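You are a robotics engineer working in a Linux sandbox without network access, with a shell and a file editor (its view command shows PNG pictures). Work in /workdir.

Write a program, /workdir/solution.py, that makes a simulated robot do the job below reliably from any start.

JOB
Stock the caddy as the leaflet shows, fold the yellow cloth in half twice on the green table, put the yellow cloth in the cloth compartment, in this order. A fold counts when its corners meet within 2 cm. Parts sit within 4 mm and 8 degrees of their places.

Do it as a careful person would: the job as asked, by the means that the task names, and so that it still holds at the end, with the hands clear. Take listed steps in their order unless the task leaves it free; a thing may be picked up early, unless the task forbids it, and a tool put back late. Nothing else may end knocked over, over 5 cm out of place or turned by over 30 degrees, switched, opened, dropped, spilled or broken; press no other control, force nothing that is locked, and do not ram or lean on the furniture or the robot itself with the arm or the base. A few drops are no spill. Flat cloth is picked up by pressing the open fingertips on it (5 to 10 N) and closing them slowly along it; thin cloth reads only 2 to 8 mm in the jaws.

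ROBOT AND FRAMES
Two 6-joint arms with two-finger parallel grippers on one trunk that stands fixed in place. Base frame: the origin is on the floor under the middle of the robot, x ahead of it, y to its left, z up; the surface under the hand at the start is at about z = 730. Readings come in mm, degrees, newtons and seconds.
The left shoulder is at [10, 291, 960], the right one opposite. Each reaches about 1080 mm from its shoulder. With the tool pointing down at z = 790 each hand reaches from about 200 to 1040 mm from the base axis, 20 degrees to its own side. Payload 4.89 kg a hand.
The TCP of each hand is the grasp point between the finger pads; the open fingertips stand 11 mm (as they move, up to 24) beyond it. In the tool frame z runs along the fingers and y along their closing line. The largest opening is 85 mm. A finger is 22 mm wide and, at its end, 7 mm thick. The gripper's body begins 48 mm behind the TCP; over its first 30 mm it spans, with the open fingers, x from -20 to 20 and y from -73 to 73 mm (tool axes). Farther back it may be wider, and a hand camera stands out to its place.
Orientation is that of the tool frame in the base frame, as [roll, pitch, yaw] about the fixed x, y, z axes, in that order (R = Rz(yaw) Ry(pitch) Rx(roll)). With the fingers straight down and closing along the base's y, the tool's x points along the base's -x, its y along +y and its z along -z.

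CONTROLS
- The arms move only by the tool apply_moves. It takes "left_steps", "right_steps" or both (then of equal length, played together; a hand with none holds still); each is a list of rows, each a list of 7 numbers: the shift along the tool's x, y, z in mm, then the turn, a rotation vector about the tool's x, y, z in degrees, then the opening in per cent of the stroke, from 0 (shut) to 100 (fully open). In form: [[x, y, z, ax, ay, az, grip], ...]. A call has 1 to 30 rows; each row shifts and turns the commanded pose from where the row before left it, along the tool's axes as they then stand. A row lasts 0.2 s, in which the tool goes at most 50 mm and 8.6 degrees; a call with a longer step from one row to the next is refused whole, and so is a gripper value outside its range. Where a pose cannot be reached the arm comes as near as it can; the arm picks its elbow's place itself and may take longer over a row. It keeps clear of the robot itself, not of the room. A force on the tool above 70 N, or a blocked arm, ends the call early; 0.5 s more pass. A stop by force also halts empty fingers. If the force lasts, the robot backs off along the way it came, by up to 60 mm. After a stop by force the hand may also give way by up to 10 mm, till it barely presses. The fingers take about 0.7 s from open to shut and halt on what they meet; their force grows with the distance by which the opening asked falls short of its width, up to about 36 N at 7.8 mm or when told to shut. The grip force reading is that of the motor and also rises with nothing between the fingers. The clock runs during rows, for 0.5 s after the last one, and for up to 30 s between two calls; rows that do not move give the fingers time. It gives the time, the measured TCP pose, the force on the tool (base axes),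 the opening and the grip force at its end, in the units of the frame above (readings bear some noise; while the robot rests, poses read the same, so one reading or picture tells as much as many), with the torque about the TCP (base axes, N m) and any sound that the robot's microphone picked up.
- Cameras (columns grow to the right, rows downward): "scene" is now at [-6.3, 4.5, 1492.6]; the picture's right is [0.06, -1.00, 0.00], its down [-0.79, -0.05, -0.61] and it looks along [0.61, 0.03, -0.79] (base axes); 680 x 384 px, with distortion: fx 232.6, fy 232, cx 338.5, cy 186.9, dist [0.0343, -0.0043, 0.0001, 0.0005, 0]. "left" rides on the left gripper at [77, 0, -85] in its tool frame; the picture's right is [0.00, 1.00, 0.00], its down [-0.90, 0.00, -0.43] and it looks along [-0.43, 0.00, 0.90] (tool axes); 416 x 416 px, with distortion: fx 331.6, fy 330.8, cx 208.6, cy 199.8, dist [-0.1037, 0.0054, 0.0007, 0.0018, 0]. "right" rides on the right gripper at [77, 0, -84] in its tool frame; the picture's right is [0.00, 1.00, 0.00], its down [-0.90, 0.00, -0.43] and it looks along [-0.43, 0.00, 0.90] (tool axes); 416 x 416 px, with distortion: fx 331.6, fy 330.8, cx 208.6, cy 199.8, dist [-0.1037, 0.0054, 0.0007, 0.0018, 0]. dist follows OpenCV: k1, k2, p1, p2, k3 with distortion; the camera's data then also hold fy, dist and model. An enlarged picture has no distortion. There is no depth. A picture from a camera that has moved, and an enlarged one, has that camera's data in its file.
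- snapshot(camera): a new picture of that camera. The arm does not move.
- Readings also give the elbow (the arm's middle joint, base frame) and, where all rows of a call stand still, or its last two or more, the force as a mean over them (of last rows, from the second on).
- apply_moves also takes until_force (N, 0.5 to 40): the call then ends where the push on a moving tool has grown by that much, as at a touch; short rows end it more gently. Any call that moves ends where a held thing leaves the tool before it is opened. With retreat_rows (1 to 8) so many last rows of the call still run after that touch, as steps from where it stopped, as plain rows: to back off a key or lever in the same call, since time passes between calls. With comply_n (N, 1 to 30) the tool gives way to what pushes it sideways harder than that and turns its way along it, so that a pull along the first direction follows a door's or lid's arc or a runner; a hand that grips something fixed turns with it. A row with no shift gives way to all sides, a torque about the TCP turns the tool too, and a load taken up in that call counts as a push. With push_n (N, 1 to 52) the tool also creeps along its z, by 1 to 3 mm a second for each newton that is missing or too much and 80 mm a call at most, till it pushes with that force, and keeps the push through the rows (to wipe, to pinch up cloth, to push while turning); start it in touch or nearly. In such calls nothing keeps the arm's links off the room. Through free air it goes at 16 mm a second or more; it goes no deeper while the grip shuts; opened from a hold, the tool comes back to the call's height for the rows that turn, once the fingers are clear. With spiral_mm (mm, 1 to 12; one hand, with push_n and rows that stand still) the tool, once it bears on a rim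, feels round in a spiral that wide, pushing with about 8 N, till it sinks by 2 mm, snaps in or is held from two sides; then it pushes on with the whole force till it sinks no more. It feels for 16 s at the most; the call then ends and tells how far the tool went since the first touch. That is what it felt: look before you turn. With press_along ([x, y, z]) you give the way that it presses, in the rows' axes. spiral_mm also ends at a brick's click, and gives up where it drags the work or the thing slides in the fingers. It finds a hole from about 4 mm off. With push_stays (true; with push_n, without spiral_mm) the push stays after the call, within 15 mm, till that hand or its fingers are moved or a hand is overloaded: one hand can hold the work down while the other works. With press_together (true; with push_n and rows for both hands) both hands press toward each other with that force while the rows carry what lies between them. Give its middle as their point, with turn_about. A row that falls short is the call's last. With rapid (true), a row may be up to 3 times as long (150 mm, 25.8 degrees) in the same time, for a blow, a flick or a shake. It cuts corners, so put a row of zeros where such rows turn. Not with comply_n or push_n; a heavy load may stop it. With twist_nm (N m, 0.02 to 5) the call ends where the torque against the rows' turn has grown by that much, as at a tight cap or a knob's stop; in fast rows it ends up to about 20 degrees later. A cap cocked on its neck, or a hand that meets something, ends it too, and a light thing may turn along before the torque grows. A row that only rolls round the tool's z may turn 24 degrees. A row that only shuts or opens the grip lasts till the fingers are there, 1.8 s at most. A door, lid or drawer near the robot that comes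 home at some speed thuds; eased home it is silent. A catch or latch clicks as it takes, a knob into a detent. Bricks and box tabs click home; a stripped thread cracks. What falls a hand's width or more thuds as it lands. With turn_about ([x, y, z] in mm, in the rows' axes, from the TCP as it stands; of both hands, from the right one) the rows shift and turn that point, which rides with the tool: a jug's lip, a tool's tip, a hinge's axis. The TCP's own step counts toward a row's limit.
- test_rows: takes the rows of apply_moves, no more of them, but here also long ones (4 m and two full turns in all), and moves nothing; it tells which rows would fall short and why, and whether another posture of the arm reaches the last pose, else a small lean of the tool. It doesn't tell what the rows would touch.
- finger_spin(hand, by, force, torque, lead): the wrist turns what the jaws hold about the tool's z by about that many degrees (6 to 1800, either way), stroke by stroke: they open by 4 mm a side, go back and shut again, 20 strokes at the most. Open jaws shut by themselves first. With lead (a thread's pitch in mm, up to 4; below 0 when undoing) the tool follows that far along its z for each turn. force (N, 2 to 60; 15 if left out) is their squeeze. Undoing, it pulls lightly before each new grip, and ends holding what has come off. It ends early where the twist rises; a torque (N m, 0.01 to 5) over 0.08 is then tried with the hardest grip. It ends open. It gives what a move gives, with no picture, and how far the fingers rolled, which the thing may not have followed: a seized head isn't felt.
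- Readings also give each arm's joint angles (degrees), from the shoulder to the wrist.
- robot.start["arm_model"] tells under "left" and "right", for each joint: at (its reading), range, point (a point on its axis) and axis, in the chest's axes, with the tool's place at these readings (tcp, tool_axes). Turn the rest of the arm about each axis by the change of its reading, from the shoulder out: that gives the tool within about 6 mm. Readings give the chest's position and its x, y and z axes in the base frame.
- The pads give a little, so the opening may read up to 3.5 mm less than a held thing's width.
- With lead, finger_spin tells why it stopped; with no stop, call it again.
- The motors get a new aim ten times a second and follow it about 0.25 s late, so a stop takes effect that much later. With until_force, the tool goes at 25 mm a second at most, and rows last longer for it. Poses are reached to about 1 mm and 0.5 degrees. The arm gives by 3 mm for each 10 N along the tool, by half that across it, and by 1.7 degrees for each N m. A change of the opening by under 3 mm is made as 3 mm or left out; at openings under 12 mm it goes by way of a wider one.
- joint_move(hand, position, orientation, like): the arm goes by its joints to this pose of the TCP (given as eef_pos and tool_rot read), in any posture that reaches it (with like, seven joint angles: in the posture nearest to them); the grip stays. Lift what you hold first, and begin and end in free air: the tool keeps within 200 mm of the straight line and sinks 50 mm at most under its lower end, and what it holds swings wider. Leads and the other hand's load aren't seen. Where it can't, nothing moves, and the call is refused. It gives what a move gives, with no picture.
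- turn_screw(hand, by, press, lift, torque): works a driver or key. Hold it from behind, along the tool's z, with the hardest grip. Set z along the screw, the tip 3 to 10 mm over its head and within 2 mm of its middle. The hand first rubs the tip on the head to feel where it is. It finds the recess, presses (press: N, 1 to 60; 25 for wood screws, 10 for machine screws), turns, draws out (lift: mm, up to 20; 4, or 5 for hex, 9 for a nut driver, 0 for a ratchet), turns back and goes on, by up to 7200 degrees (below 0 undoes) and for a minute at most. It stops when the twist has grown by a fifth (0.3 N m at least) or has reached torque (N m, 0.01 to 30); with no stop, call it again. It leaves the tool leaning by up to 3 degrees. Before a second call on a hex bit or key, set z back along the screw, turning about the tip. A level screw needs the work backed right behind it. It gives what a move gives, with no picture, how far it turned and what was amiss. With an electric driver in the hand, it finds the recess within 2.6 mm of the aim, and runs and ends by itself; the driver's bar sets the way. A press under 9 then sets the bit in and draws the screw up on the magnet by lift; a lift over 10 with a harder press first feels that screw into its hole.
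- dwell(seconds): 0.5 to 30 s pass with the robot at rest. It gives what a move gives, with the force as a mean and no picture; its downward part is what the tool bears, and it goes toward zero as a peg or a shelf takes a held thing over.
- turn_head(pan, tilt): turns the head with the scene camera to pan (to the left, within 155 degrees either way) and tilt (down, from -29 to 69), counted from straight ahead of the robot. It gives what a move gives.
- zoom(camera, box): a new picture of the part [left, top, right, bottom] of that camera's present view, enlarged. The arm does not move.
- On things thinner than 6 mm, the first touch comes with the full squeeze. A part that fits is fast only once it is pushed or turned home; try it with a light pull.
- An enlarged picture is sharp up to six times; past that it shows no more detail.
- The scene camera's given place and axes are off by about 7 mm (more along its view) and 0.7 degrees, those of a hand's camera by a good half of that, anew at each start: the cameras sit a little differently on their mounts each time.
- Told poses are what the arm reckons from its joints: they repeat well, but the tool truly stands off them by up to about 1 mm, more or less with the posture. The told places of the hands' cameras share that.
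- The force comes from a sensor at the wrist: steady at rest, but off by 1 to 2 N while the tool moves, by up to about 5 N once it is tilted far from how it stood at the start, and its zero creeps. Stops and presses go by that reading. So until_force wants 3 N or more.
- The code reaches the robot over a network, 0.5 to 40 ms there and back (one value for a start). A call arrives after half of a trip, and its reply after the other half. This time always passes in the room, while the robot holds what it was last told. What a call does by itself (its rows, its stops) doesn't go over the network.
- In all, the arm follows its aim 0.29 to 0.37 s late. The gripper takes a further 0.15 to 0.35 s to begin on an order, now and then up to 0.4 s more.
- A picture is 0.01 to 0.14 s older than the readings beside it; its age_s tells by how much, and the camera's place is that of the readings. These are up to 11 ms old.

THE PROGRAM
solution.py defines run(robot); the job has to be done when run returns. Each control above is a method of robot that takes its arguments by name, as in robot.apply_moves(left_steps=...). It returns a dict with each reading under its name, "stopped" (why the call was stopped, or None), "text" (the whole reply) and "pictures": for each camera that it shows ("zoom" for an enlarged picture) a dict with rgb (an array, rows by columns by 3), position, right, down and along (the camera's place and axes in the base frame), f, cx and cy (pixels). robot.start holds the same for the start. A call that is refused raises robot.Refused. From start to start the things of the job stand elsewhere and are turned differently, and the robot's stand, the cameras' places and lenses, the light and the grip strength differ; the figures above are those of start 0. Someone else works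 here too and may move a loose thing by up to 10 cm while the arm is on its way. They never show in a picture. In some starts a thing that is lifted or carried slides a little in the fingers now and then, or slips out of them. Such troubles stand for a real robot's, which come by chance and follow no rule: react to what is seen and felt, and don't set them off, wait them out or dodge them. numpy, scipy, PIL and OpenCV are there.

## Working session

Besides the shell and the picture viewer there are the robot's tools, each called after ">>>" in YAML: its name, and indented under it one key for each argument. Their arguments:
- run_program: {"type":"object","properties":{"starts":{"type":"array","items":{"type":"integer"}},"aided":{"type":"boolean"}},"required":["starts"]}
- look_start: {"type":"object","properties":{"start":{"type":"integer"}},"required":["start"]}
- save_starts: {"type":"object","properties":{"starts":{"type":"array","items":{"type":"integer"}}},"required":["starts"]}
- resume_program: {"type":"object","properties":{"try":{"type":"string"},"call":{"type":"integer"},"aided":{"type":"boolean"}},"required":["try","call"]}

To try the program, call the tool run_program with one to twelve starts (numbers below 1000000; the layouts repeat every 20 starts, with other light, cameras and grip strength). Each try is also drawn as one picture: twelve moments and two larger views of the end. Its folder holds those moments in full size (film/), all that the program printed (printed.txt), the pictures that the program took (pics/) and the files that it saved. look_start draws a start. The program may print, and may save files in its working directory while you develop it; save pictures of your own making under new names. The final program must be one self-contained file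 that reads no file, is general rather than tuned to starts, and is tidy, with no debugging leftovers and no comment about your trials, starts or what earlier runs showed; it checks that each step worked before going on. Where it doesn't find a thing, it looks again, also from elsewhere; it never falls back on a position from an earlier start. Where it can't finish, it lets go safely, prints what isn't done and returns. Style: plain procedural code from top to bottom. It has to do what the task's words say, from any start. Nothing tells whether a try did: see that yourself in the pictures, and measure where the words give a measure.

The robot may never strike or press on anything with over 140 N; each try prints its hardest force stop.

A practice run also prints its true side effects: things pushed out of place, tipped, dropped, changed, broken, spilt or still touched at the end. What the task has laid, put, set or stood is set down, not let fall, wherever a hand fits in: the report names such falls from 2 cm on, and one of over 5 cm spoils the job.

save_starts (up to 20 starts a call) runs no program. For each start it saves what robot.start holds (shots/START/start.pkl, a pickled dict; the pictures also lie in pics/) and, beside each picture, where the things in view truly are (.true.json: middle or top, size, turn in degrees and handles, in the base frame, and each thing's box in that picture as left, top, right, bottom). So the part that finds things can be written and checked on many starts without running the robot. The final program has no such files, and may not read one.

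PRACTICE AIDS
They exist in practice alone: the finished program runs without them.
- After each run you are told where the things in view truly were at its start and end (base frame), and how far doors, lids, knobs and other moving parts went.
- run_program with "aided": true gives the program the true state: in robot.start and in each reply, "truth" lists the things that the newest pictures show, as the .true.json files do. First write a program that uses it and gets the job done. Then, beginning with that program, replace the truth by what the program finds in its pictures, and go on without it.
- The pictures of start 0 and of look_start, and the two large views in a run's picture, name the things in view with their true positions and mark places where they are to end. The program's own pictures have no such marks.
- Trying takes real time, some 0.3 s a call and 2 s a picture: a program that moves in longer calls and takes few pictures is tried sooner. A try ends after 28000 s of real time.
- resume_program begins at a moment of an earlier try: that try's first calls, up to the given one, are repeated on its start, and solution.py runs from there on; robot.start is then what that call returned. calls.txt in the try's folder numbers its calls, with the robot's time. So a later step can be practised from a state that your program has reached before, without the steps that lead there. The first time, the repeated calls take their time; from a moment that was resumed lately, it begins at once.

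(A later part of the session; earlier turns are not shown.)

```bash
cd /workdir; cat src/f_cloth.py
```

```text
# ---------------------------------------------------------------- seeing the cloth
# A cloth as seen is its outline and the points within it, both in x and y.

def cloth_in(pic, around, half, step, z):
    """The largest yellow patch over the green table within a square, taken to lie at this height."""
    near, right, left = S['table']
    points = flat(around, TABLE + z) + grid(half, step).reshape(int(2 * half / step) + 1, -1, 3)
    pixels = project(pic, points)
    tint = sample(pic['rgb'][..., 0].astype(np.float32) - pic['rgb'][..., 2], pixels)
    mask = ((sample(coloured(pic, 'yellow'), pixels) > 0.5) & (tint > 0.45 * cv2.dilate(tint, np.ones((7, 7)))) &
            (points[..., 0] > near - 60) & (points[..., 1] > right) & (points[..., 1] < left)).astype(np.uint8)
    contour = max(cv2.findContours(mask, cv2.RETR_EXTERNAL, cv2.CHAIN_APPROX_NONE)[0], key=cv2.contourArea, default=None)
    if contour is None or cv2.contourArea(contour) * step ** 2 < 5000:
        return None
    filled = cv2.fillPoly(np.zeros_like(mask), [contour], 1)
    return points[contour[:, 0, 1], contour[:, 0, 0], :2], points[filled > 0][:, :2]


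def cloth_from_head():
    for hand in HANDS:
        park(hand)
    for pan, tilt in ((10, 52), (35, 48), (-20, 48)):
        call('turn_head', pan=pan, tilt=tilt)
        cloth = cloth_in(head_picture(), (S['table'][0] + 300, np.mean(S['table'][1:])), 600, 4, 10)
        if cloth:
            return cloth[1].mean(0)
    raise RuntimeError("the yellow cloth wasn't found")


def look_down(point, distance):
    """The left hand's picture from above a point, with the right arm out of the way."""
    poses = [view(flat(point, TABLE), down(0, lean), distance) for lean in range(-12, 40, 6)]
    pose = next((pose for pose in poses if reachable('left', *pose)), poses[-1])
    raised = {hand: (lifted(hand, 190), S['aim'][hand][1]) for hand in HANDS}
    goals = {'left': pose, 'right': (np.array([min(point[0], 600), point[1] - 330, TABLE + 260]), down())}
    ways = {hand: route(hand, raised[hand], goals[hand]) for hand in HANDS}
    if not move({hand: [raised[hand], ways[hand][0], (*goals[hand], 85)] for hand in HANDS}, wait=1):
        go('right', *goals['right'])
        go('left', *pose, 85, wait=1)
    return snapshot('left')


def look_at_cloth(around=None, z=2):
    """The whole cloth as seen from above."""
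    for attempt in range(6):
        around = cloth_from_head() if around is None else around
        pic = look_down(around, 490 + 30 * attempt)
        cloth = cloth_in(pic, around, 330, 1, z)
        if cloth:
            u, v = project(pic, np.insert(cloth[0], 2, TABLE + z, axis=1)).T
            clear_of_fingers = (v < 252) | (abs(u - pic['cx']) < 108)
            if clear_of_fingers.all() and min(u.min(), v.min()) > 5 and max(u.max(), v.max()) < 410:
                return cloth
        around = cloth and (cloth[0].min(0) + cloth[0].max(0)) / 2
    raise RuntimeError("the yellow cloth wasn't seen whole")


def openness(cloth):
    return len(cloth[1]) / CLOTH ** 2


def wedge(cloth, point, reach):
    """The direction in which the cloth lies from a point of its outline, and the angle that it fills there."""
    offsets = cloth[1][abs(cloth[1][:, 0] - point[0]) < reach] - point
    offsets = offsets[np.hypot(*offsets.T) < reach]
    return unit(offsets.mean(0)), 360 * len(offsets) / (np.pi * reach ** 2)


def bluntness(cloth, point):
    """How much blunter than a cloth's corner the outline is at a point."""
    return (max(0, wedge(cloth, point, 16)[1] - 106) + max(0, wedge(cloth, point, 40)[1] - 100)) / 20


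def square_corner(cloth, tip, along):
    """Whether a tip is a flat corner with one of its edges in this direction."""
    inward, angle = wedge(cloth, tip, 45)
    return 78 < angle < 108 and 0.55 < inward @ along < 0.83


def tips(cloth):
    """The points where the outline juts out."""
    outline, found = cloth[0], []
    bends = cv2.approxPolyDP(outline.astype(np.float32)[:, None], 4, True)[:, 0].astype(float)
    for point in sorted(bends, key=lambda point: wedge(cloth, point, 40)[1]):
        inward, angle = wedge(cloth, point, 40)
        if angle < 155 and all(norm(point - other) > 22 for other in found):
            close = outline[np.hypot(*(outline - point).T) < 14]
            found.append(close[np.argmin(close @ inward)])
    return found


def corners_of(cloth, turned=0):
    """Where the sides of a four-sided cloth meet that lies turned by about this much: near right, far right,
    far left and near left."""
    angle = turned + wrap(cv2.minAreaRect(cloth[0].astype(np.float32))[2] - turned, 90)
    ends, lines = [cloth[0][np.argmax(cloth[0] @ way(angle + a))] for a in (-135, -45, 45, 135)], []
    for a, b in zip(ends, ends[1:] + ends[:1]):
        length = max(norm(b - a), 1)
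        share, off = ((cloth[0] - a) @ way(heading(b - a) + square) / length for square in (0, 90))
        side = (abs(share - 0.5) < 0.4) & (abs(off) < 0.2)
        slope, start = np.polyfit(share[side], off[side], 1) if side.sum() > 20 else (0, 0)
        normal = way(heading(b - a) + 90 + np.degrees(slope))
        lines.append([*normal, normal @ (a + start * length * normal)])
    return np.array([np.linalg.lstsq(pair[:, :2], pair[:, 2], rcond=None)[0] for pair in np.stack([np.roll(lines, 1, 0), lines], 1)])


def sides_of(corners):
    """The lengths of the right, the far, the left and the near side."""
    return np.hypot(*(corners - np.roll(corners, -1, 0)).T)


def missing(cloth, corners):
    """By how much the outline falls short of each corner."""
    return np.array([((corner - cloth[0]) @ unit(corner - corners.mean(0))).min() for corner in corners])


def four_sided(cloth):
    corners = corners_of(cloth)
    return openness(cloth) > 0.68 and 185 < sides_of(corners).min() and sides_of(corners).max() < 300


# ---------------------------------------------------------------- handling the cloth

def work_area():
    """The middle of the free place beside the caddy."""
    wall = in_caddy(grid(1, 2) * [*CADDY_HALF, 0])[:, 1].max()
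    return np.array([S['table'][0] + 170, wall + 200])


def fingertips_at(spot, z, R, opening=0):
    """The hand's pose that brings the lowest edge of the fingertips to a height over a spot of the table."""
    edge = -11 * np.sign(R[2, 0]) * min(1, abs(R[2, 0]) / 0.1)
    return flat(spot, TABLE + z) - R @ [edge, 0, finger_length(opening)], R


def stretched_to(hand, spot, z, R):
    """The same for shut fingers, which lean away from the shoulder as far as the arm's reach needs."""
    for angle in range(0, 46, 3):
        A = tipped(spot - shoulder(hand)[:2], angle) @ R
        p = flat(spot, TABLE + z) - A[:, 2] * finger_length(0)
        if stretch_and_roll(hand, p, A)[0] < 798:
            break
    return p, A


def fingertips(hand):
    p, R = S['aim'][hand]
    return p + R[:, 2] * finger_length(0)


def leans_for(hand, spot, yaw, opening):
    """The leans with which a hand can press both fingertips on a spot, the least first."""
    points, leans = hand_points(opening), []
    for lean in (0, 12, -12, 22, -22, 32, -32):
        poses = [fingertips_at(spot, z, down(yaw, lean), opening) for z in (0, 60)]
        if all(reachable(hand, *pose) for pose in poses) and clearance(poses[0][0] + points @ poses[0][1].T) > 10:
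            leans.append(lean)
    return leans


def press(spots, newtons, floor=0):
    """Set each hand's fingertips on its spot, on a floor of this height, with about this force."""
    free = {hand: force(hand)[2] for hand in spots}
    depths = {hand: newtons / 3.3 - 1.3 - floor for hand in spots}
    for hand in spots:
        S['aim'][hand] = (measured(hand)[0], S['aim'][hand][1])
    for attempt in range(5):
        move({hand: [fingertips_at(spot, -depths[hand], S['aim'][hand][1], width(hand))] for hand, spot in spots.items()},
             step=10, wait=1)
        lack = {hand: newtons - force(hand)[2] + free[hand] for hand in spots}
        if max(map(abs, lack.values())) < 2:
            break
        depths = {hand: depths[hand] + lack[hand] / 3.3 for hand in spots}


def slide_fingers(shifts, first, last, rise, pace=6):
    """Open or shut the fingers along the table while each hand moves by its shift, then raise the hands.
    They ease off where they are nearly shut."""
    openings = [*np.linspace(first, max(last, 12), int(abs(last - first) / pace) + 1)[1:], last, last, last]
    ways = {}
    for hand, shift in shifts.items():
        p, R = S['aim'][hand]
        ways[hand] = [(p + flat(shift) * (opening - first) / (last - first) + UP * np.interp(opening, (12, 24), (2, 0)) -
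                       0.85 * (finger_length(opening) - finger_length(first)) * R[:, 2], R, opening) for opening in openings]
        ways[hand].append((ways[hand][-1][0] + UP * rise,))
    move(ways)


def approach(hand, spot, R, opening):
    """The stations that bring the fingertips just over a spot."""
    above = stretched_to(hand, spot, 140, R)
    return [route(hand, S['aim'][hand], above)[0], (*above, opening)] + [fingertips_at(spot, z, R, opening) for z in (60, 20)]


def pinch(grips, opening, newtons=6, pace=6, floor=0):
    """Pinch up the cloth, shifting the hands while the fingers shut. Tells whether every hand holds cloth."""
    if not move({hand: approach(hand, *grip[:2], opening) for hand, grip in grips.items()}, wait=1):
        return False
    press({hand: grip[0] for hand, grip in grips.items()}, newtons, floor)
    slide_fingers({hand: grip[2] for hand, grip in grips.items()}, opening, 0, 8, pace)
    return all(width(hand) > 0.9 for hand in grips)


def let_go(hands):
    """Open the hands and raise them. If they are in the air, they first lower the cloth onto the free table."""
    held = np.mean([fingertips(hand) for hand in hands], 0)
    if held[2] > TABLE + 40:
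        shift = flat(work_area()) - flat(held)
        move({hand: [(lifted(hand, 190),), (lifted(hand, 190) + shift,),
                     (shifted(hand, shift + UP * (TABLE + 25 - fingertips(hand)[2])),)] for hand in hands})
    move({hand: [(None, None, 42), (None,), (None,), (None,), (lifted(hand, 90),)] for hand in hands})


def line_held():
    """The line between both hands' fingertips: each hand's rotation against it, its span, middle and heading."""
    left, right = (fingertips(hand)[:2] for hand in HANDS)
    angle = 90 + wrap(heading(left - right) - 90)
    return {hand: spin(-angle) @ S['aim'][hand][1] for hand in HANDS}, norm(left - right), (left + right) / 2, angle


def holding_at(holds, span, centre, z, angle=90, tilt=np.eye(3)):
    """The poses of both hands that bring the held line's middle to a place and height, at this heading."""
    return {hand: stretched_to(hand, centre + SIDE[hand] * span / 2 * way(angle), z, tilt @ spin(angle) @ R)
            for hand, R in holds.items()}


def carry_cloth(stations, **options):
    """Take the hands through the stations. Tells whether they got there and still hold the cloth."""
    done = move({hand: [station[hand] for station in stations] for hand in stations[0]}, **options)
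    return done and all(width(hand) > 0.9 for hand in stations[0])


def unpinch(spots, ahead):
    """Let two ridges go and draw them flat: the fingers press on both sides of each and slide ahead as they open."""
    move({hand: [(shifted(hand, UP * 3), None, S['wipe']), (None,), (None,)] for hand in spots})
    press(spots, 6)
    slide_fingers({hand: 38 * ahead for hand in spots}, S['wipe'], S['wipe'] + 40, 90, 8)


# ---------------------------------------------------------------- spreading the cloth

def drag_out(cloth, used):
    """Hang the cloth from a tip and lay it down along the table, which brings out its corners.
    Gives the place where that tip comes to lie."""
    centre, start, end = cloth[1].mean(0), work_area() + [30, 380], work_area() + [30, -100]

    def merit(tip):
        return norm(tip - centre) / 40 - bluntness(cloth, tip) - 3 * any(norm(tip - spot) < 60 for spot in used)

    choices = [(tip, wedge(cloth, tip, 30)[0]) for tip in sorted(tips(cloth), key=merit, reverse=True)]
    for tip, inward in choices + [(centre, way(0)), (centre, way(90))]:
        spot = tip + 22 * inward
        for twist in (0, 45):
            flips = sorted((0, -180), key=lambda flip: abs(wrap(heading(inward) + twist + flip) - 90 - twist - flip))
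            options = [(flip, lean) for flip in flips for lean in leans_for('left', spot, heading(inward) + twist + flip, 38)]
            if not options:
                continue
            flip, lean = options[0]
            yaw, R = heading(inward) + twist + flip, down(90 + twist + flip)
            if pinch({'left': (spot, down(yaw, lean), (0, 0))}, 38, pace=40):
                raised = stretched_to('left', spot, 200, down(yaw))
                drag = ((start - [0, 100], 345), (end + [0, 55], 30), (end, 10))
                if move({'left': [raised] + route('left', raised, stretched_to('left', start, 390, R))}, wait=1):
                    move({'left': [stretched_to('left', place, z, R) for place, z in drag]}, step=35)
                let_go(['left'])
                return [end - [0, 20]]
            let_go(['left'])
    raise RuntimeError("the yellow cloth couldn't be picked up")


def lay_ends(direction):
    """Where the held edge begins and ends its way, toward the far side (1) or toward the robot (-1)."""
    near, y = S['table'][0], work_area()[1] + 10
    far = min(near + 370, shoulder('right')[0] + np.sqrt(1040 ** 2 - (y - 120 - shoulder('right')[1]) ** 2))
    return [np.array([x, y]) for x in ((near - 30, min(near + 295, far - 70)) if direction > 0 else (far, near + 70))]


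def tip_grips(hand, spot, yaws, angle, direction):
    """The ways in which a hand can pinch a spot at about these yaws and follow the held line from its heading
    to the end of its way: the effort, the rotation and the arm's line, the easiest first."""
    goal, grips = lay_ends(direction)[1] + [0, SIDE[hand] * 125], []
    for yaw in (facing + flip for facing in yaws for flip in (0, 180)):
        final = yaw + 90 - angle
        poses = [stretched_to(hand, place, z, down(a)) for place, z, a in ((spot, 100, yaw), (goal, 100, final), (goal, 8, final))]
        rolls = [stretch_and_roll(hand, *pose)[1] for pose in poses]
        if max(map(abs, rolls)) < 150 and np.ptp(rolls) < 150 and clearance(poses[2][0] + hand_points(44) @ poses[2][1].T) > 10:
            for lean in leans_for(hand, spot, yaw, 44):
                effort = abs(lean) / 40 + abs(wrap(yaw - yaws[0], 180)) / 40 + 0.2 * (way(final)[1] > 0)
                grips.append((effort, down(yaw, lean), arm_line(hand, *fingertips_at(spot, 0, down(yaw, lean)))))
    return sorted(grips, key=lambda grip: grip[0])


def upright(holds):
    return {hand: down(heading(R[:, 1]) - 90) for hand, R in holds.items()}


def hanging_up(holds, span, centre, angle, direction):
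    """The stations that lift the held line and bring it square to the start of its way."""
    start = lay_ends(direction)[0]
    return [holding_at(A, span - 3, centre + share * (start - centre), z, angle + share * (90 - angle))
            for share, z, A in ((0, 110, holds), (0.5, 230, holds), (1, 275, upright(holds)))]


def plan_edge(cloth, ends, insets):
    """How both hands can pinch an edge near its ends, the left one first: the effort, the grips and the direction
    of laying. Given an inset, a ridge is drawn up that far from the end; else the tip is squeezed from its sides."""
    along = unit(ends[0] - ends[1])
    angle = 90 + wrap(heading(along) - 90)
    if abs(angle - 90) > 110:
        return None
    direction = -1 if (cloth[1].mean(0) - ends[0]) @ way(angle - 90) > 0 else 1
    spots, shifts, options = [], [], []
    for hand, end, inset in zip(HANDS, ends, insets):
        other = -SIDE[hand] * along
        if inset:
            spot, shift, yaws = end + inset * other + 34 * direction * way(angle + 90), 0 * other, [angle]
        else:
            inward = wedge(cloth, end, 45)[0]
            spot, shift, yaws = end + 26 * inward, 10 * other, heading(inward) + np.array([0, 25, -25])
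        spots.append(spot)
        shifts.append(shift)
        options.append(tip_grips(hand, spot, yaws, angle, direction))
    pairs = [(a, b) for a in options[0] for b in options[1] if lines_apart(a[2], b[2])]
    for pair in sorted(pairs, key=lambda pair: pair[0][0] + pair[1][0])[:12]:
        grips = {hand: (spot, grip[1], shift) for hand, spot, grip, shift in zip(HANDS, spots, pair, shifts)}
        holds = {hand: spin(-angle) @ grip[1] for hand, grip in grips.items()}
        lift = hanging_up(holds, norm(spots[0] - spots[1]) - 20, np.mean(spots, 0), angle, direction)
        if ways_apart({hand: approach(hand, *grips[hand][:2], 42) + [station[hand] for station in lift] for hand in HANDS}):
            return pair[0][0] + pair[1][0] + abs(angle - 90) / 200, grips, direction
    return None


def sides_to_hold(cloth, used):
    """The sides of a nearly open cloth, each with its drawbacks, its ends and how far from these to pinch it."""
    corners = corners_of(cloth)
    cuts = missing(cloth, corners)
    held = np.array([any(norm(corner - spot) < 85 for spot in used) for corner in corners])
    for pair in ([i, (i + step) % 4] for i in range(4) for step in (1, -1)):
        short = max(0, 264 - norm(corners[pair[0]] - corners[pair[1]]))
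        yield short / 15 + np.maximum(0, cuts[pair] - 5).sum() / 20 + 1.2 * held[pair].sum(), corners[pair], np.clip(2 * cuts[pair] + 10, S['inset'], 50)


def tips_to_hold(cloth, used):
    """The same for the pairs of tips that may be neighbouring corners. They are never the two that were held last."""
    points = tips(cloth)
    blunt = [bluntness(cloth, point) for point in points]
    held = [int(np.argmin([norm(point - spot) for point in points])) for spot in used if points]
    for i, j in ((i, j) for i, a in enumerate(points) for j, b in enumerate(points) if 180 < norm(a - b) < 335):
        length, along = norm(points[i] - points[j]), unit(points[j] - points[i])
        across = (cloth[0] - points[i]) @ way(heading(along) + 90)
        overhang = -(across * np.sign(across.mean())).min()
        cost = blunt[i] + blunt[j] + max(0, 266 - length) / 20 + max(0, length - 280) / 25 + max(0, overhang - 10) / 12
        if len(held) != 1:
            cost += (0, 0.6, np.inf)[sum(any(norm(points[k] - spot) < 70 for spot in used) for k in (i, j))]
        elif held[0] in (i, j):
            cost += 2 * (length > max(290, np.hypot(*(cloth[0] - points[held[0]]).T).max() - 10)) - blunt[held[0]]
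        else:
            cost += 3
        yield cost, (points[i], points[j]), [S['inset'] * square_corner(cloth, points[k], toward) for k, toward in ((i, along), (j, -along))]


def best_edge(cloth, used):
    """The grips and the direction with which the cloth is best hung up and laid down anew, or None."""
    best = (8 if len(used) == 1 or openness(cloth) > 0.48 else 3, None)
    edges = sides_to_hold(cloth, used) if four_sided(cloth) else tips_to_hold(cloth, used)
    for cost, ends, insets in sorted(edges, key=lambda edge: edge[0]):
        plan = cost < best[0] and plan_edge(cloth, ends, insets)
        if plan and cost + plan[0] < best[0]:
            best = (cost + plan[0], plan[1:])
    return best[1]


def pinch_tips(grips, direction):
    """Pinch up two tips. A hand that slides off a stiff corner tries again across the edge between them."""
    if not pinch(grips, 42, 7, 8) and max(map(width, HANDS)) > 20:
        return False
    angle = line_held()[3]
    for hand, other in (HANDS, HANDS[::-1]):
        spot, arm = grips[hand][0], arm_line(other, *S['aim'][other])
        options = tip_grips(hand, spot, [angle], angle, direction) if width(hand) <= 0.9 else []
        options = [R for _, R, line in options if lines_apart(line, arm) and R[:, 1] @ grips[hand][1][:, 1] > -0.1]
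        if options:
            go(hand, lifted(hand, 50), opening=44)
            pinch({hand: (spot + 14 * direction * way(angle + 90), options[0], (0, 0))}, 44, 7, 8)
    return all(0.9 < width(hand) < 20 for hand in HANDS)


def setting_down(hand, spot, R):
    """The rotation nearest to this one with which a hand can press both fingertips on a spot."""
    yaw = heading(R[:, 1]) - 90
    leans = leans_for(hand, spot, yaw, 44)
    return down(yaw, leans[0]) if leans else stretched_to(hand, spot, 0, R)[1]


def stretch_edge(grips, direction):
    """Hang the cloth from an edge, draw that taut and lay the cloth down. Gives the places where it was held."""
    start, end = lay_ends(direction)
    ahead, places = np.array([direction, 0.0]), [grips[hand][0] for hand in HANDS]
    if pinch_tips(grips, direction):
        holds, span, centre, angle = line_held()
        if carry_cloth(hanging_up(holds, span, centre, angle, direction), wait=1):
            move({hand: [(shifted(hand, [0, SIDE[hand] * max(8, 155 - span / 2), 0]),)] for hand in HANDS}, step=4, until_force=3)
            holds, span = upright(holds), line_held()[1] - 5
            spots = {hand: end + [0, SIDE[hand] * span / 2] for hand in HANDS}
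            turned = {hand: setting_down(hand, spots[hand], spin(90) @ holds[hand]) for hand in HANDS}
            laying = [holding_at(holds, span, start + x * ahead, z) for x, z in ((20, 242), (100, 208), (175, 150))]
            laying += [{hand: fingertips_at(spots[hand] + x * ahead, z, turned[hand]) for hand in HANDS}
                       for x, z in ((-30, 40), (0, 24), (-15, 4))]
            if carry_cloth(laying, step=30):
                unpinch({hand: spot - 15 * ahead for hand, spot in spots.items()}, ahead)
                return [spot + 30 * ahead for spot in spots.values()]
        places = [fingertips(hand)[:2] for hand in HANDS]
    let_go(HANDS)
    return places


def skew(corners):
    """How far the far edge is shifted to the left of the near one, measured against the right and the left side."""
    return (norm(corners[2] - corners[0]) - norm(corners[3] - corners[1])) / np.sqrt(2)


def square_up(corners):
    """Draw a skewed cloth square: press on the ends of its short diagonal and slide the hands apart."""
    ends = corners[[3, 1] if skew(corners) > 0 else [2, 0]]
    along = unit(ends[0] - ends[1])
    spots = {hand: end - SIDE[hand] * 48 * along for hand, end in zip(HANDS, ends)}
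    turned = {hand: setting_down(hand, spot, down(heading(spot - shoulder(hand)[:2]))) for hand, spot in spots.items()}
    if move({hand: approach(hand, spots[hand], turned[hand], 32) for hand in HANDS}, wait=1):
        press(spots, 5)
        move({hand: [(shifted(hand, SIDE[hand] * flat(along) * (4 + abs(skew(corners)) * 0.6)),)] for hand in HANDS}, step=3)
    move({hand: [(lifted(hand, 90),)] for hand in HANDS})


def lies_flat(cloth, allowance):
    corners = corners_of(cloth)
    return four_sided(cloth) and missing(cloth, corners).max() < 8 and sides_of(corners).min() > 263 - allowance


def spread(cloth):
    """Work the cloth until it lies flat and square, and give its corners."""
    used, best, idle = [], 0, 0
    for attempt in range(30):
        best, idle = max(best, openness(cloth)), 0 if openness(cloth) > best + 0.04 else idle + 1
        plan = idle < 3 + 3 * (best > 0.75) and best_edge(cloth, used)
        if plan:
            used = stretch_edge(*plan)
        else:
            used, best = drag_out(cloth, used), 0
        cloth = look_at_cloth(work_area())
        allowance = 2 * max(0, attempt - 4)
        for _ in range(2):
            if lies_flat(cloth, allowance + 8) and abs(skew(corners_of(cloth))) > 5:
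                square_up(corners_of(cloth))
                cloth = look_at_cloth(work_area())
        if lies_flat(cloth, allowance):
            return corners_of(cloth)
    raise RuntimeError("the yellow cloth didn't come to lie flat")


# ---------------------------------------------------------------- folding the cloth and putting it away

def facing(hand, spots, angle, close):
    """The rotation with which a hand holds a ridge of this heading at its own end of it, at each of these spots.
    Where the hands are close together, the right one leans aside, with its camera outward."""
    aside = close and hand == 'right'
    for lean in range(28 if aside else 0, 41, 6):
        R = down(angle, lean) if aside else down(angle - 180, lean * SIDE[hand])
        if all(reachable(hand, *fingertips_at(spot, 0, R)) for spot in spots):
            break
    return R


def laying_down(length, sweep):
    """The way of a held crease, as distances from its end, heights and leans. It sweeps the hems back along the
    table and then keeps the cloth, which hangs by this length, taut while it comes down."""
    arc = [(length * (1 - np.sin(angle)) + drag, length * np.cos(angle), lean)
           for angle, drag, lean in zip(np.radians([28, 48, 70]), (22, 17, 9), (0, 0, 21))]
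    return [(length + sweep + 12, length + 20, 0), (length + sweep, length - 6, 0), *arc, (0, 12, 35)]


def fold(corners, opening, end, final, sweep):
    """Lift the cloth by its middle line and lay it down doubled, with the crease toward the robot.
    end and final are where the crease is to lie and its heading."""
    line = corners[:2].mean(0), corners[2:].mean(0)
    along, close = unit(line[1] - line[0]), norm(line[1] - line[0]) < 200
    spots = {'left': line[1] - (26 if close else 16) * along, 'right': line[0] + (8 if close else 16) * along}
    if not pinch({hand: (spot, facing(hand, [spot], heading(along), close), (0, 0)) for hand, spot in spots.items()}, opening, 9):
        return let_go(HANDS)
    holds, span, centre, angle = line_held()
    length, ahead = CLOTH / 2 - opening / 2 + 5, way(final + 90)
    for k, path in enumerate(_paths(length, sweep)):
        stations = [holding_at(holds if close else upright(holds), span - 3, end - back * ahead, z, final, tipped(-ahead, lean))
                    for back, z, lean in path]
        first = holding_at(holds, span - 3, centre, 150, angle) if k == 0 else holding_at(holds if close else upright(holds), span - 3, end - 60 * ahead, 110, final)
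        if not (carry_cloth([first, stations[0]], step=30, wait=2) and carry_cloth(stations[1:], step=S['pace'], wait=1)):
            return let_go(HANDS)
    off = flat(ahead) * (opening / 2 + 14)
    move({hand: [(shifted(hand, UP * 4), None, 16), (None,), (None,), (shifted(hand, off + UP * 24),),
                 (shifted(hand, off + UP * 120),)] for hand in HANDS}, step=20)


def shift_folded(quarter, end, final, path):
    """Take the folded cloth by its crease, with one finger of each hand on the table, and lay it down along a path."""
    corners = corners_of(quarter)
    along = unit(corners[3] - corners[0])
    inward, ahead = way(heading(along) - 90), way(final + 90)
    opening = S['plow']
    spots = {'left': corners[3] - 26 * along + (opening / 2 - 6) * inward, 'right': corners[0] + 8 * along + (opening / 2 - 6) * inward}
    ends = {hand: end + SIDE[hand] * 50 * way(final) for hand in HANDS}
    grips = {hand: (spot, facing(hand, [spot, ends[hand]], heading(along), True), opening / 2 * inward) for hand, spot in spots.items()}
    if not pinch(grips, opening, 9, floor=3):
        return let_go(HANDS)
    holds, span, centre, angle = line_held()
    stations = [holding_at(holds, span - 3, end - back * ahead, z, final, tipped(-ahead, lean)) for back, z, lean in path]
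    lift = [holding_at(holds, span - 3, centre + 30 * inward, 70, angle), holding_at(holds, span - 3, centre + 80 * inward, 165, angle),
            holding_at(holds, span - 3, end - path[0][0] * ahead, 165, final)]
    if not (carry_cloth(lift + stations[:1], step=30, wait=2) and carry_cloth(stations[1:], step=S['pace'], wait=1)):
        return let_go(HANDS)
    move({hand: [(shifted(hand, UP * 4), None, 22), (None,), (None,), (lifted(hand, 150),)] for hand in HANDS}, step=20)
```

```bash
cd /workdir; cat xs.sh; for r in 037 038 039 040; do echo == $r; grep -h '^T\|NOTE' runs/${r}_start5/log.txt runs/${r}_start5/*/log.txt 2>/dev/null | cut -c1-220; done; cat dev/f_cloth_025.py | sed -n '/def iron/,$p'
```

```text
#!/bin/bash
# xs.sh RUN : log + montage
cd /workdir; d=$(ls -d runs/$1_* | head -1); grep "^T \|^NOTE\|^LOOK\|STOP\|^PINCH" $d/log.txt | cut -c1-230; cat $d/printed.txt | tail -5
python3 - $d <<'P'
import sys,glob,cv2,numpy as np
fs=sorted(glob.glob(sys.argv[1]+'/x*.png'))+sorted(glob.glob(sys.argv[1]+'/top*.png'))
ims=[cv2.resize(cv2.imread(f)[110:350,110:350] if 'top' in f else cv2.imread(f),(330,330),interpolation=cv2.INTER_AREA) for f in fs]; C=5
rows=[np.hstack(ims[i:i+C]) for i in range(0,len(ims),C)]; W=max(r.shape[1] for r in rows)
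cv2.imwrite('pics/m.png',np.vstack([np.pad(r,((0,0),(0,W-r.shape[1]),(0,0))) for r in rows]))
P
== 037
NOTE 18:58:40
NOTE variant 0
T pinch2   t 229.3 tip [637 254 2] w 2.8 F [0.10 0.10 -0.10] M [-0.01 0.00 -0.01] | ( 698  374   6) ( 706  146   1) ( 709  146   3) ( 700  361   5) max 228 open 0.41
T hang2    t 232.0 tip [673 174 124] w 2.8 F [-0.20 1.40 0.30] M [-0.18 -0.04 0.00] | ( 709  206   1) ( 736  175  17) ( 741  170  16) ( 719  198  11) max 50 open 0.08
T laid2    t 235.7 tip [673 316 12] w 2.8 F [-0.50 -2.0 1.8] M [0.46 -0.09 -0.01] | ( 718  208   0) ( 738  211   1) ( 742  208   7) ( 728  209   4) max 25 open 0.25
T free2    t 238.6 tip [672 368 131] w 13.6 F [-0.40 -1.30 1.10] M [0.32 -0.04 -0.04] | ( 718  208   0) ( 738  211   1) ( 742  208   7) ( 728  209   3) max 25 open 0.26
T pressed  t 250.6 tip [723 210 2] w 46.4 F [-3.0 -1.7 12.7] M [-0.53 0.03 0.01] | ( 718  207   0) ( 739  209   1) ( 740  206  10) ( 728  208   1) max 24 open 0.26
T shut     t 253.4 tip [726 232 2] w 2.8 F [-0.70 -4.8 16.3] M [0.01 0.02 0.02] | ( 720  232   2) ( 743  230  13) ( 742  230  26) ( 726  225   0) max 33 open 0.24
T hang     t 256.4 tip [729 350 143] w 2.4 F [-0.10 0.60 0.00] M [-0.05 -0.05 -0.01] | ( 724  349 143) ( 747  349 154) ( 746  350 168) ( 736  237   1) max 202 open 0.17
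T laid     t 259.9 tip [726 201 2] w 2.8 F [-0.40 2.6 5.4] M [0.00 -0.07 0.00] | ( 720  200   2) ( 744  200  13) ( 742  200  28) ( 746  218   1) max 34 open 0.23
T free     t 262.6 tip [726 200 79] w 17.6 F [0.20 0.30 -0.40] M [-0.03 0.04 -0.01] | ( 721  198   0) ( 742  192   5) ( 742  185  19) ( 746  221   1) max 40 open 0.24
T patted   t 270.0 tip [738 199 2] w 0.00 F [-1.5 1.00 4.9] M [-0.07 0.00 0.02] | ( 721  201   0) ( 743  191   0) ( 742  181   5) ( 746  221   0) max 41 open 0.24
T off      t 271.1 tip [738 199 87] w 40.0 F [-0.80 0.80 -0.60] M [-0.11 -0.11 -0.01] | ( 721  201   1) ( 743  191   1) ( 743  181   6) ( 746  220   1) max 39 open 0.24
== 038
NOTE 19:03:26
NOTE variant 1
T pinch2   t 225.0 tip [638 253 3] w 2.4 F [0.20 0.40 0.50] M [-0.02 0.02 0.00] | ( 696  378   6) ( 704  143   1) ( 707  143   3) ( 698  364   5) max 235 open 0.41
T hang2    t 227.7 tip [672 173 124] w 2.4 F [-0.30 1.20 -0.40] M [-0.16 -0.05 0.02] | ( 712  206   1) ( 740  175  18) ( 744  169  16) ( 719  198  12) max 51 open 0.08
T laid2    t 231.4 tip [673 316 12] w 2.4 F [-0.10 -2.0 1.5] M [0.45 -0.04 -0.05] | ( 723  215   0) ( 737  212   1) ( 743  207   8) ( 709  233   1) max 43 open 0.23
T free2    t 234.3 tip [672 368 131] w 13.6 F [-0.40 -1.30 1.00] M [0.33 -0.08 -0.04] | ( 723  215   0) ( 738  212   1) ( 743  207   8) ( 709  233   1) max 43 open 0.24
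T pressed  t 246.5 tip [729 222 1] w 58.4 F [1.40 -3.1 12.9] M [-0.32 -0.22 0.00] | ( 730  193   1) ( 743  211   1) ( 746  207  10) ( 710  234   0) max 46 open 0.26
T shut     t 249.8 tip [710 241 1] w 4.0 F [4.4 -4.2 20.5] M [-0.16 0.02 0.04] | ( 699  225  26) ( 709  238   8) ( 716  243  25) ( 710  237   0) max 31 open 0.22
T hang     t 253.1 tip [593 328 177] w 3.2 F [0.20 0.60 0.30] M [-0.08 0.03 0.00] | ( 581  313 201) ( 591  325 184) ( 598  331 201) ( 676  320   3) max 220 open 0.17
T laid     t 257.0 tip [727 198 9] w 3.2 F [-0.80 1.00 0.30] M [-0.10 -0.09 0.01] | ( 715  183  33) ( 726  195  16) ( 732  201  33) ( 703  316   1) max 137 open 0.24
T free     t 259.8 tip [727 198 87] w 18.4 F [-0.10 0.50 -0.80] M [-0.05 -0.03 -0.01] | ( 734  162  14) ( 748  175   1) ( 752  175   5) ( 703  317   1) max 159 open 0.27
T patted   t 267.1 tip [734 207 2] w 0.00 F [-0.20 0.80 4.9] M [-0.07 0.02 0.02] | ( 733  160   7) ( 754  174   1) ( 755  174   3) ( 703  317   1) max 160 open 0.27
T off      t 268.2 tip [734 207 87] w 40.0 F [-0.60 0.40 -0.10] M [-0.05 -0.08 0.01] | ( 734  160   9) ( 752  174   1) ( 753  174   4) ( 703  317   1) max 160 open 0.27
== 039
NOTE 19:07:12
NOTE variant 2
T pinch2   t 227.9 tip [637 253 2] w 2.8 F [0.40 0.20 -0.40] M [-0.01 0.07 0.00] | ( 700  380   7) ( 704  143   1) ( 711  147   2) ( 703  359   5) max 237 open 0.41
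T hang2    t 230.6 tip [672 173 125] w 2.8 F [0.10 0.70 -0.10] M [-0.08 0.01 -0.01] | ( 734  214   1) ( 731  169  11) ( 747  154  23) ( 735  189  18) max 65 open 0.11
T laid2    t 234.3 tip [673 316 12] w 2.8 F [-0.20 -2.3 1.5] M [0.49 -0.05 -0.04] | ( 734  230   1) ( 732  203   5) ( 746  212   5) ( 731  211   3) max 27 open 0.23
T free2    t 237.2 tip [672 368 131] w 13.6 F [-0.30 -0.70 0.80] M [0.25 -0.07 -0.05] | ( 734  230   1) ( 732  203   4) ( 747  212   6) ( 731  211   3) max 27 open 0.24
T pressed  t 245.7 tip [724 233 2] w 85.6 F [-2.7 0.00 8.5] M [-0.21 0.26 -0.03] | ( 734  230   1) ( 733  202   5) ( 747  211   7) ( 731  211   3) max 28 open 0.24
T shut     t 252.2 tip [725 232 2] w 4.0 F [-2.4 -0.40 11.0] M [-0.16 0.07 0.04] | ( 743  239   2) ( 743  215  21) ( 749  217  26) ( 742  220  10) max 33 open 0.18
T hang     t 255.8 tip [597 329 184] w 3.6 F [0.60 0.60 -0.10] M [-0.06 0.07 0.01] | ( 629  326 183) ( 614  311 204) ( 620  314 209) ( 612  314 194) max 30 open 0.15
T laid     t 259.9 tip [728 198 8] w 3.6 F [-1.00 0.90 0.30] M [-0.10 -0.11 0.00] | ( 758  202  15) ( 747  181  27) ( 752  183  33) ( 744  184  17) max 27 open 0.19
T free     t 262.6 tip [728 198 85] w 17.6 F [0.20 0.40 -0.80] M [-0.04 0.03 0.00] | ( 758  203   1) ( 750  178  16) ( 757  179  29) ( 748  189   8) max 37 open 0.21
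T patted   t 271.0 tip [754 187 3] w 0.00 F [0.30 1.00 5.5] M [-0.05 0.15 0.00] | ( 757  202   0) ( 747  174   1) ( 756  180   2) ( 746  187   1) max 30 open 0.23
T off      t 272.8 tip [753 187 88] w 40.0 F [0.40 1.10 -0.20] M [-0.13 0.03 0.00] | ( 758  202   1) ( 749  176   1) ( 760  179  14) ( 747  189   2) max 28 open 0.23
== 040
NOTE 19:11:10
NOTE variant 3
T pinch2   t 222.7 tip [638 253 1] w 10.4 F [0.70 0.50 1.30] M [-0.08 0.00 0.00] | ( 701  373   7) ( 705  143   1) ( 708  142   4) ( 703  363   5) max 231 open 0.41
T hang2    t 225.4 tip [672 174 125] w 10.4 F [-0.30 0.60 -0.20] M [-0.09 -0.05 0.00] | ( 725  207   1) ( 735  155  17) ( 739  138  21) ( 733  195  17) max 73 open 0.09
T laid2    t 229.1 tip [673 316 12] w 2.8 F [-0.30 -2.7 1.20] M [0.48 -0.05 -0.04] | ( 729  199   1) ( 740  212   1) ( 747  211   8) ( 735  213   2) max 23 open 0.24
T free2    t 232.0 tip [672 368 131] w 13.6 F [-0.40 -1.20 1.10] M [0.32 -0.07 -0.03] | ( 728  197   1) ( 741  212   1) ( 747  211   8) ( 735  213   2) max 25 open 0.26
T pressed  t 244.2 tip [717 204 2] w 33.2 F [-4.6 -2.7 14.4] M [-0.37 0.13 -0.01] | ( 726  190   0) ( 744  212   1) ( 746  210   6) ( 735  213   1) max 29 open 0.26
T shut     t 246.7 tip [720 220 2] w 7.2 F [-0.70 -4.5 14.4] M [0.03 0.09 0.08] | ( 729  215   1) ( 743  218   1) ( 749  217   3) ( 734  220   0) max 20 open 0.26
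T hang     t 250.4 tip [733 355 147] w 1.6 F [-0.50 0.30 0.00] M [-0.05 -0.08 0.00] | ( 728  201   2) ( 744  221   1) ( 761  355 147) ( 736  222   1) max 214 open 0.27
T laid     t 253.9 tip [727 198 7] w 1.6 F [0.00 1.00 0.60] M [-0.13 -0.01 0.01] | ( 728  199   0) ( 745  219   1) ( 754  193   2) ( 737  221   1) max 33 open 0.24
T free     t 256.6 tip [727 199 85] w 17.6 F [0.10 0.90 -0.80] M [-0.10 -0.02 -0.01] | ( 728  200   1) ( 745  220   1) ( 758  209   1) ( 737  221   1) max 31 open 0.26
T patted   t 265.1 tip [742 212 2] w 0.00 F [-0.40 0.50 5.1] M [-0.01 0.14 0.02] | ( 728  200   1) ( 746  220   0) ( 759  208   1) ( 737  221   0) max 32 open 0.26
T off      t 266.1 tip [742 212 88] w 40.0 F [-0.70 0.90 0.10] M [-0.12 -0.11 -0.01] | ( 728  200   1) ( 746  220   1) ( 759  208   1) ( 737  221   1) max 32 open 0.26
def iron(cloth, corner):
    """Wipe a corner flat: one finger stays on the cloth while the other slides out over the corner."""
    inward = unit(cloth[1].mean(0) - corner)
    depth = np.clip(240 - norm(cloth[1].mean(0) - corner), 45, 60)
    spot, options = corner + depth * inward, []
    for hand in HANDS:
        for yaw in heading(inward) + np.array([90, -90]):
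            leans = [pinch_lean(hand, q, yaw, opening) for q, opening in ((spot, 0), (spot - 36 * inward, 72))]
            if None not in leans:
                options.append((max(map(abs, leans)) + 15 * (hand == 'right'), hand, yaw, max(leans, key=abs)))
    if options:
        _, hand, yaw, lean = min(options)
        if hand == 'right':
            go('left', shifted('left', [-60, 200, 0]))
        if hover({hand: (spot, down(yaw, lean), None)}, 0):
            press({hand: spot}, 6)
            slide_fingers({hand: -36 * inward}, 0, 72, 70, 8)


def flaws(cloth):
    """For each corner of a cloth that lies nearly flat: how far it is from lying right. Under 1 is flat."""
    corners = corners_of(cloth)
    short = np.maximum(0, CLOTH - 4 - sides_of(corners))
    return np.array([flaw(cloth, corner) for corner in corners]) + (short + np.roll(short, 1)) / 30


def spread(cloth):
    """Work the cloth until it lies flat, and give it as it then lies."""
    used, strokes = [], np.zeros(4)
    for attempt in range(30):
        faults = flaws(cloth)
        if openness(cloth) > 0.93 and faults.max() < 1:
            return cloth
        worst = np.argmax(faults - strokes)
        if openness(cloth) > 0.82 and sides_of(corners_of(cloth)).min() > 222 and strokes[worst] < 2 and strokes.sum() < 5:
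            iron(cloth, corners_of(cloth)[worst])
            strokes[worst] += 1
        else:
            plan = best_edge(cloth, used)
            used, strokes = stretch_edge(*plan) if plan else drag_out(cloth, used), np.zeros(4)
        cloth = look_at_cloth(work_area())
    raise RuntimeError("the yellow cloth didn't come to lie flat")


# ---------------------------------------------------------------- folding the cloth and putting it away

def lay_doubled(yaws, span, start, ahead, length, travel, floor=0):
    """Lay the cloth that hangs from the fingers down along a direction, and draw the fingers off its crease."""
    path = [(0, length - 3, 0), (0.28, length - 22, 0), (0.78, 38, 24), (1, 12, 40)]
    stations = [holding_at(yaws, span, start + share * travel * ahead, floor + z, 90, tipped(-ahead, lean))
                for share, z, lean in path]
    if not carry_cloth(stations, step=18, wait=1):
        return let_go(yaws)
    back = flat(ahead) * (150 - length)
    move({hand: [(shifted(hand, UP * 4), None, 14), (None,), (None,), (shifted(hand, back + UP * 24),),
                 (shifted(hand, back + UP * 120),)] for hand in yaws}, step=20)


def first_fold(cloth):
    """Lift the flat cloth by its middle line and lay it down doubled, with the crease toward the robot."""
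    corners = corners_of(cloth)
    ends = (corners[2] + corners[3]) / 2, (corners[0] + corners[1]) / 2
    centre, along = np.mean(ends, 0), unit(ends[0] - ends[1])
    angle, grips = heading(along), {}
    line = cloth[1][abs((cloth[1] - centre) @ way(angle + 90)) < 1.5] @ along - centre @ along
    for hand, reach in zip(HANDS, (line.max() - 16, line.min() + 16)):
        spot = centre + reach * along
        grips[hand] = (spot, down(angle - 180, pinch_lean(hand, spot, angle - 180, 44) or 0), (0, 0))
    yaws, span, near = {hand: -180 for hand in HANDS}, np.ptp(line) - 32, S['table'][0]
    start = np.array([np.clip(740, near + 215, near + 320), work_area()[1]])
    if pinch(grips, 44) and carry_cloth([holding_at(yaws, span, centre, 150, angle), holding_at(yaws, span, start, 140)], wait=2):
        lay_doubled(yaws, span, start, way(180), 114, 159)
    else:
        let_go(HANDS)


def second_fold(strip):
    """Lift the doubled cloth midway between its corners and lay it down with the new crease to the left."""
    corners = corners_of(strip)
    angle = heading(corners[2] - corners[1])
    spot = (corners[1] + corners[2]) / 2 + 58 * way(angle + 90)
    yaws, start = {'left': -90}, np.array([S['table'][0] + 170, work_area()[1] - 80])
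    if pinch({'left': (spot, down(angle - 90), (0, 0))}, 64, 8, 5) and \
            carry_cloth([holding_at(yaws, 0, spot, 130, angle), holding_at(yaws, 0, start, 125)], step=30, wait=2):
        lay_doubled(yaws, 0, start, way(90), 98, 143)
    else:
        let_go(['left'])


def put_away(quarter):
    """Take the folded cloth by its last crease and lay it in the compartment."""
    corners = corners_of(quarter)
    angle = heading(corners[2] + corners[3] - corners[0] - corners[1])
    crease, outward = (corners[2] + corners[3]) / 2, way(angle)
    grip = (crease - 14 * outward, tipped(-outward, 5) @ down(angle - 90), -26 * outward)
    yaws, start = {'left': -90}, in_caddy(COMPARTMENT)[:2] - [0, 88]
    lift = [holding_at(yaws, 0, crease - back * outward, z, angle) for back, z in ((55, 70), (110, 165))]
    if pinch({'left': grip}, 60, 8, 5) and carry_cloth(lift + [holding_at(yaws, 0, start, 165)], step=25, wait=2):
        lay_doubled(yaws, 0, start, way(90), 108, 130, CADDY_FLOOR)
    else:
        let_go(['left'])
```

```bash
cd /workdir; python3 - <<'P'
import glob,cv2,numpy as np
rows=[]
for r in ('037','038','039','040'):
    d=f'runs/{r}_start5'
    fs=sorted(glob.glob(d+'/top*.png'))[:1]+sorted(glob.glob(d+'/x*.png'))[:5]+sorted(glob.glob(d+'/top*.png'))[-1:]
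    ims=[cv2.resize(cv2.imread(f)[130:330,130:330] if 'top' in f else cv2.imread(f),(260,260),interpolation=cv2.INTER_AREA) for f in fs]
    rows.append(np.hstack(ims))
cv2.imwrite('pics/m.png',np.vstack(rows))
P
```

```text
(no output)
```

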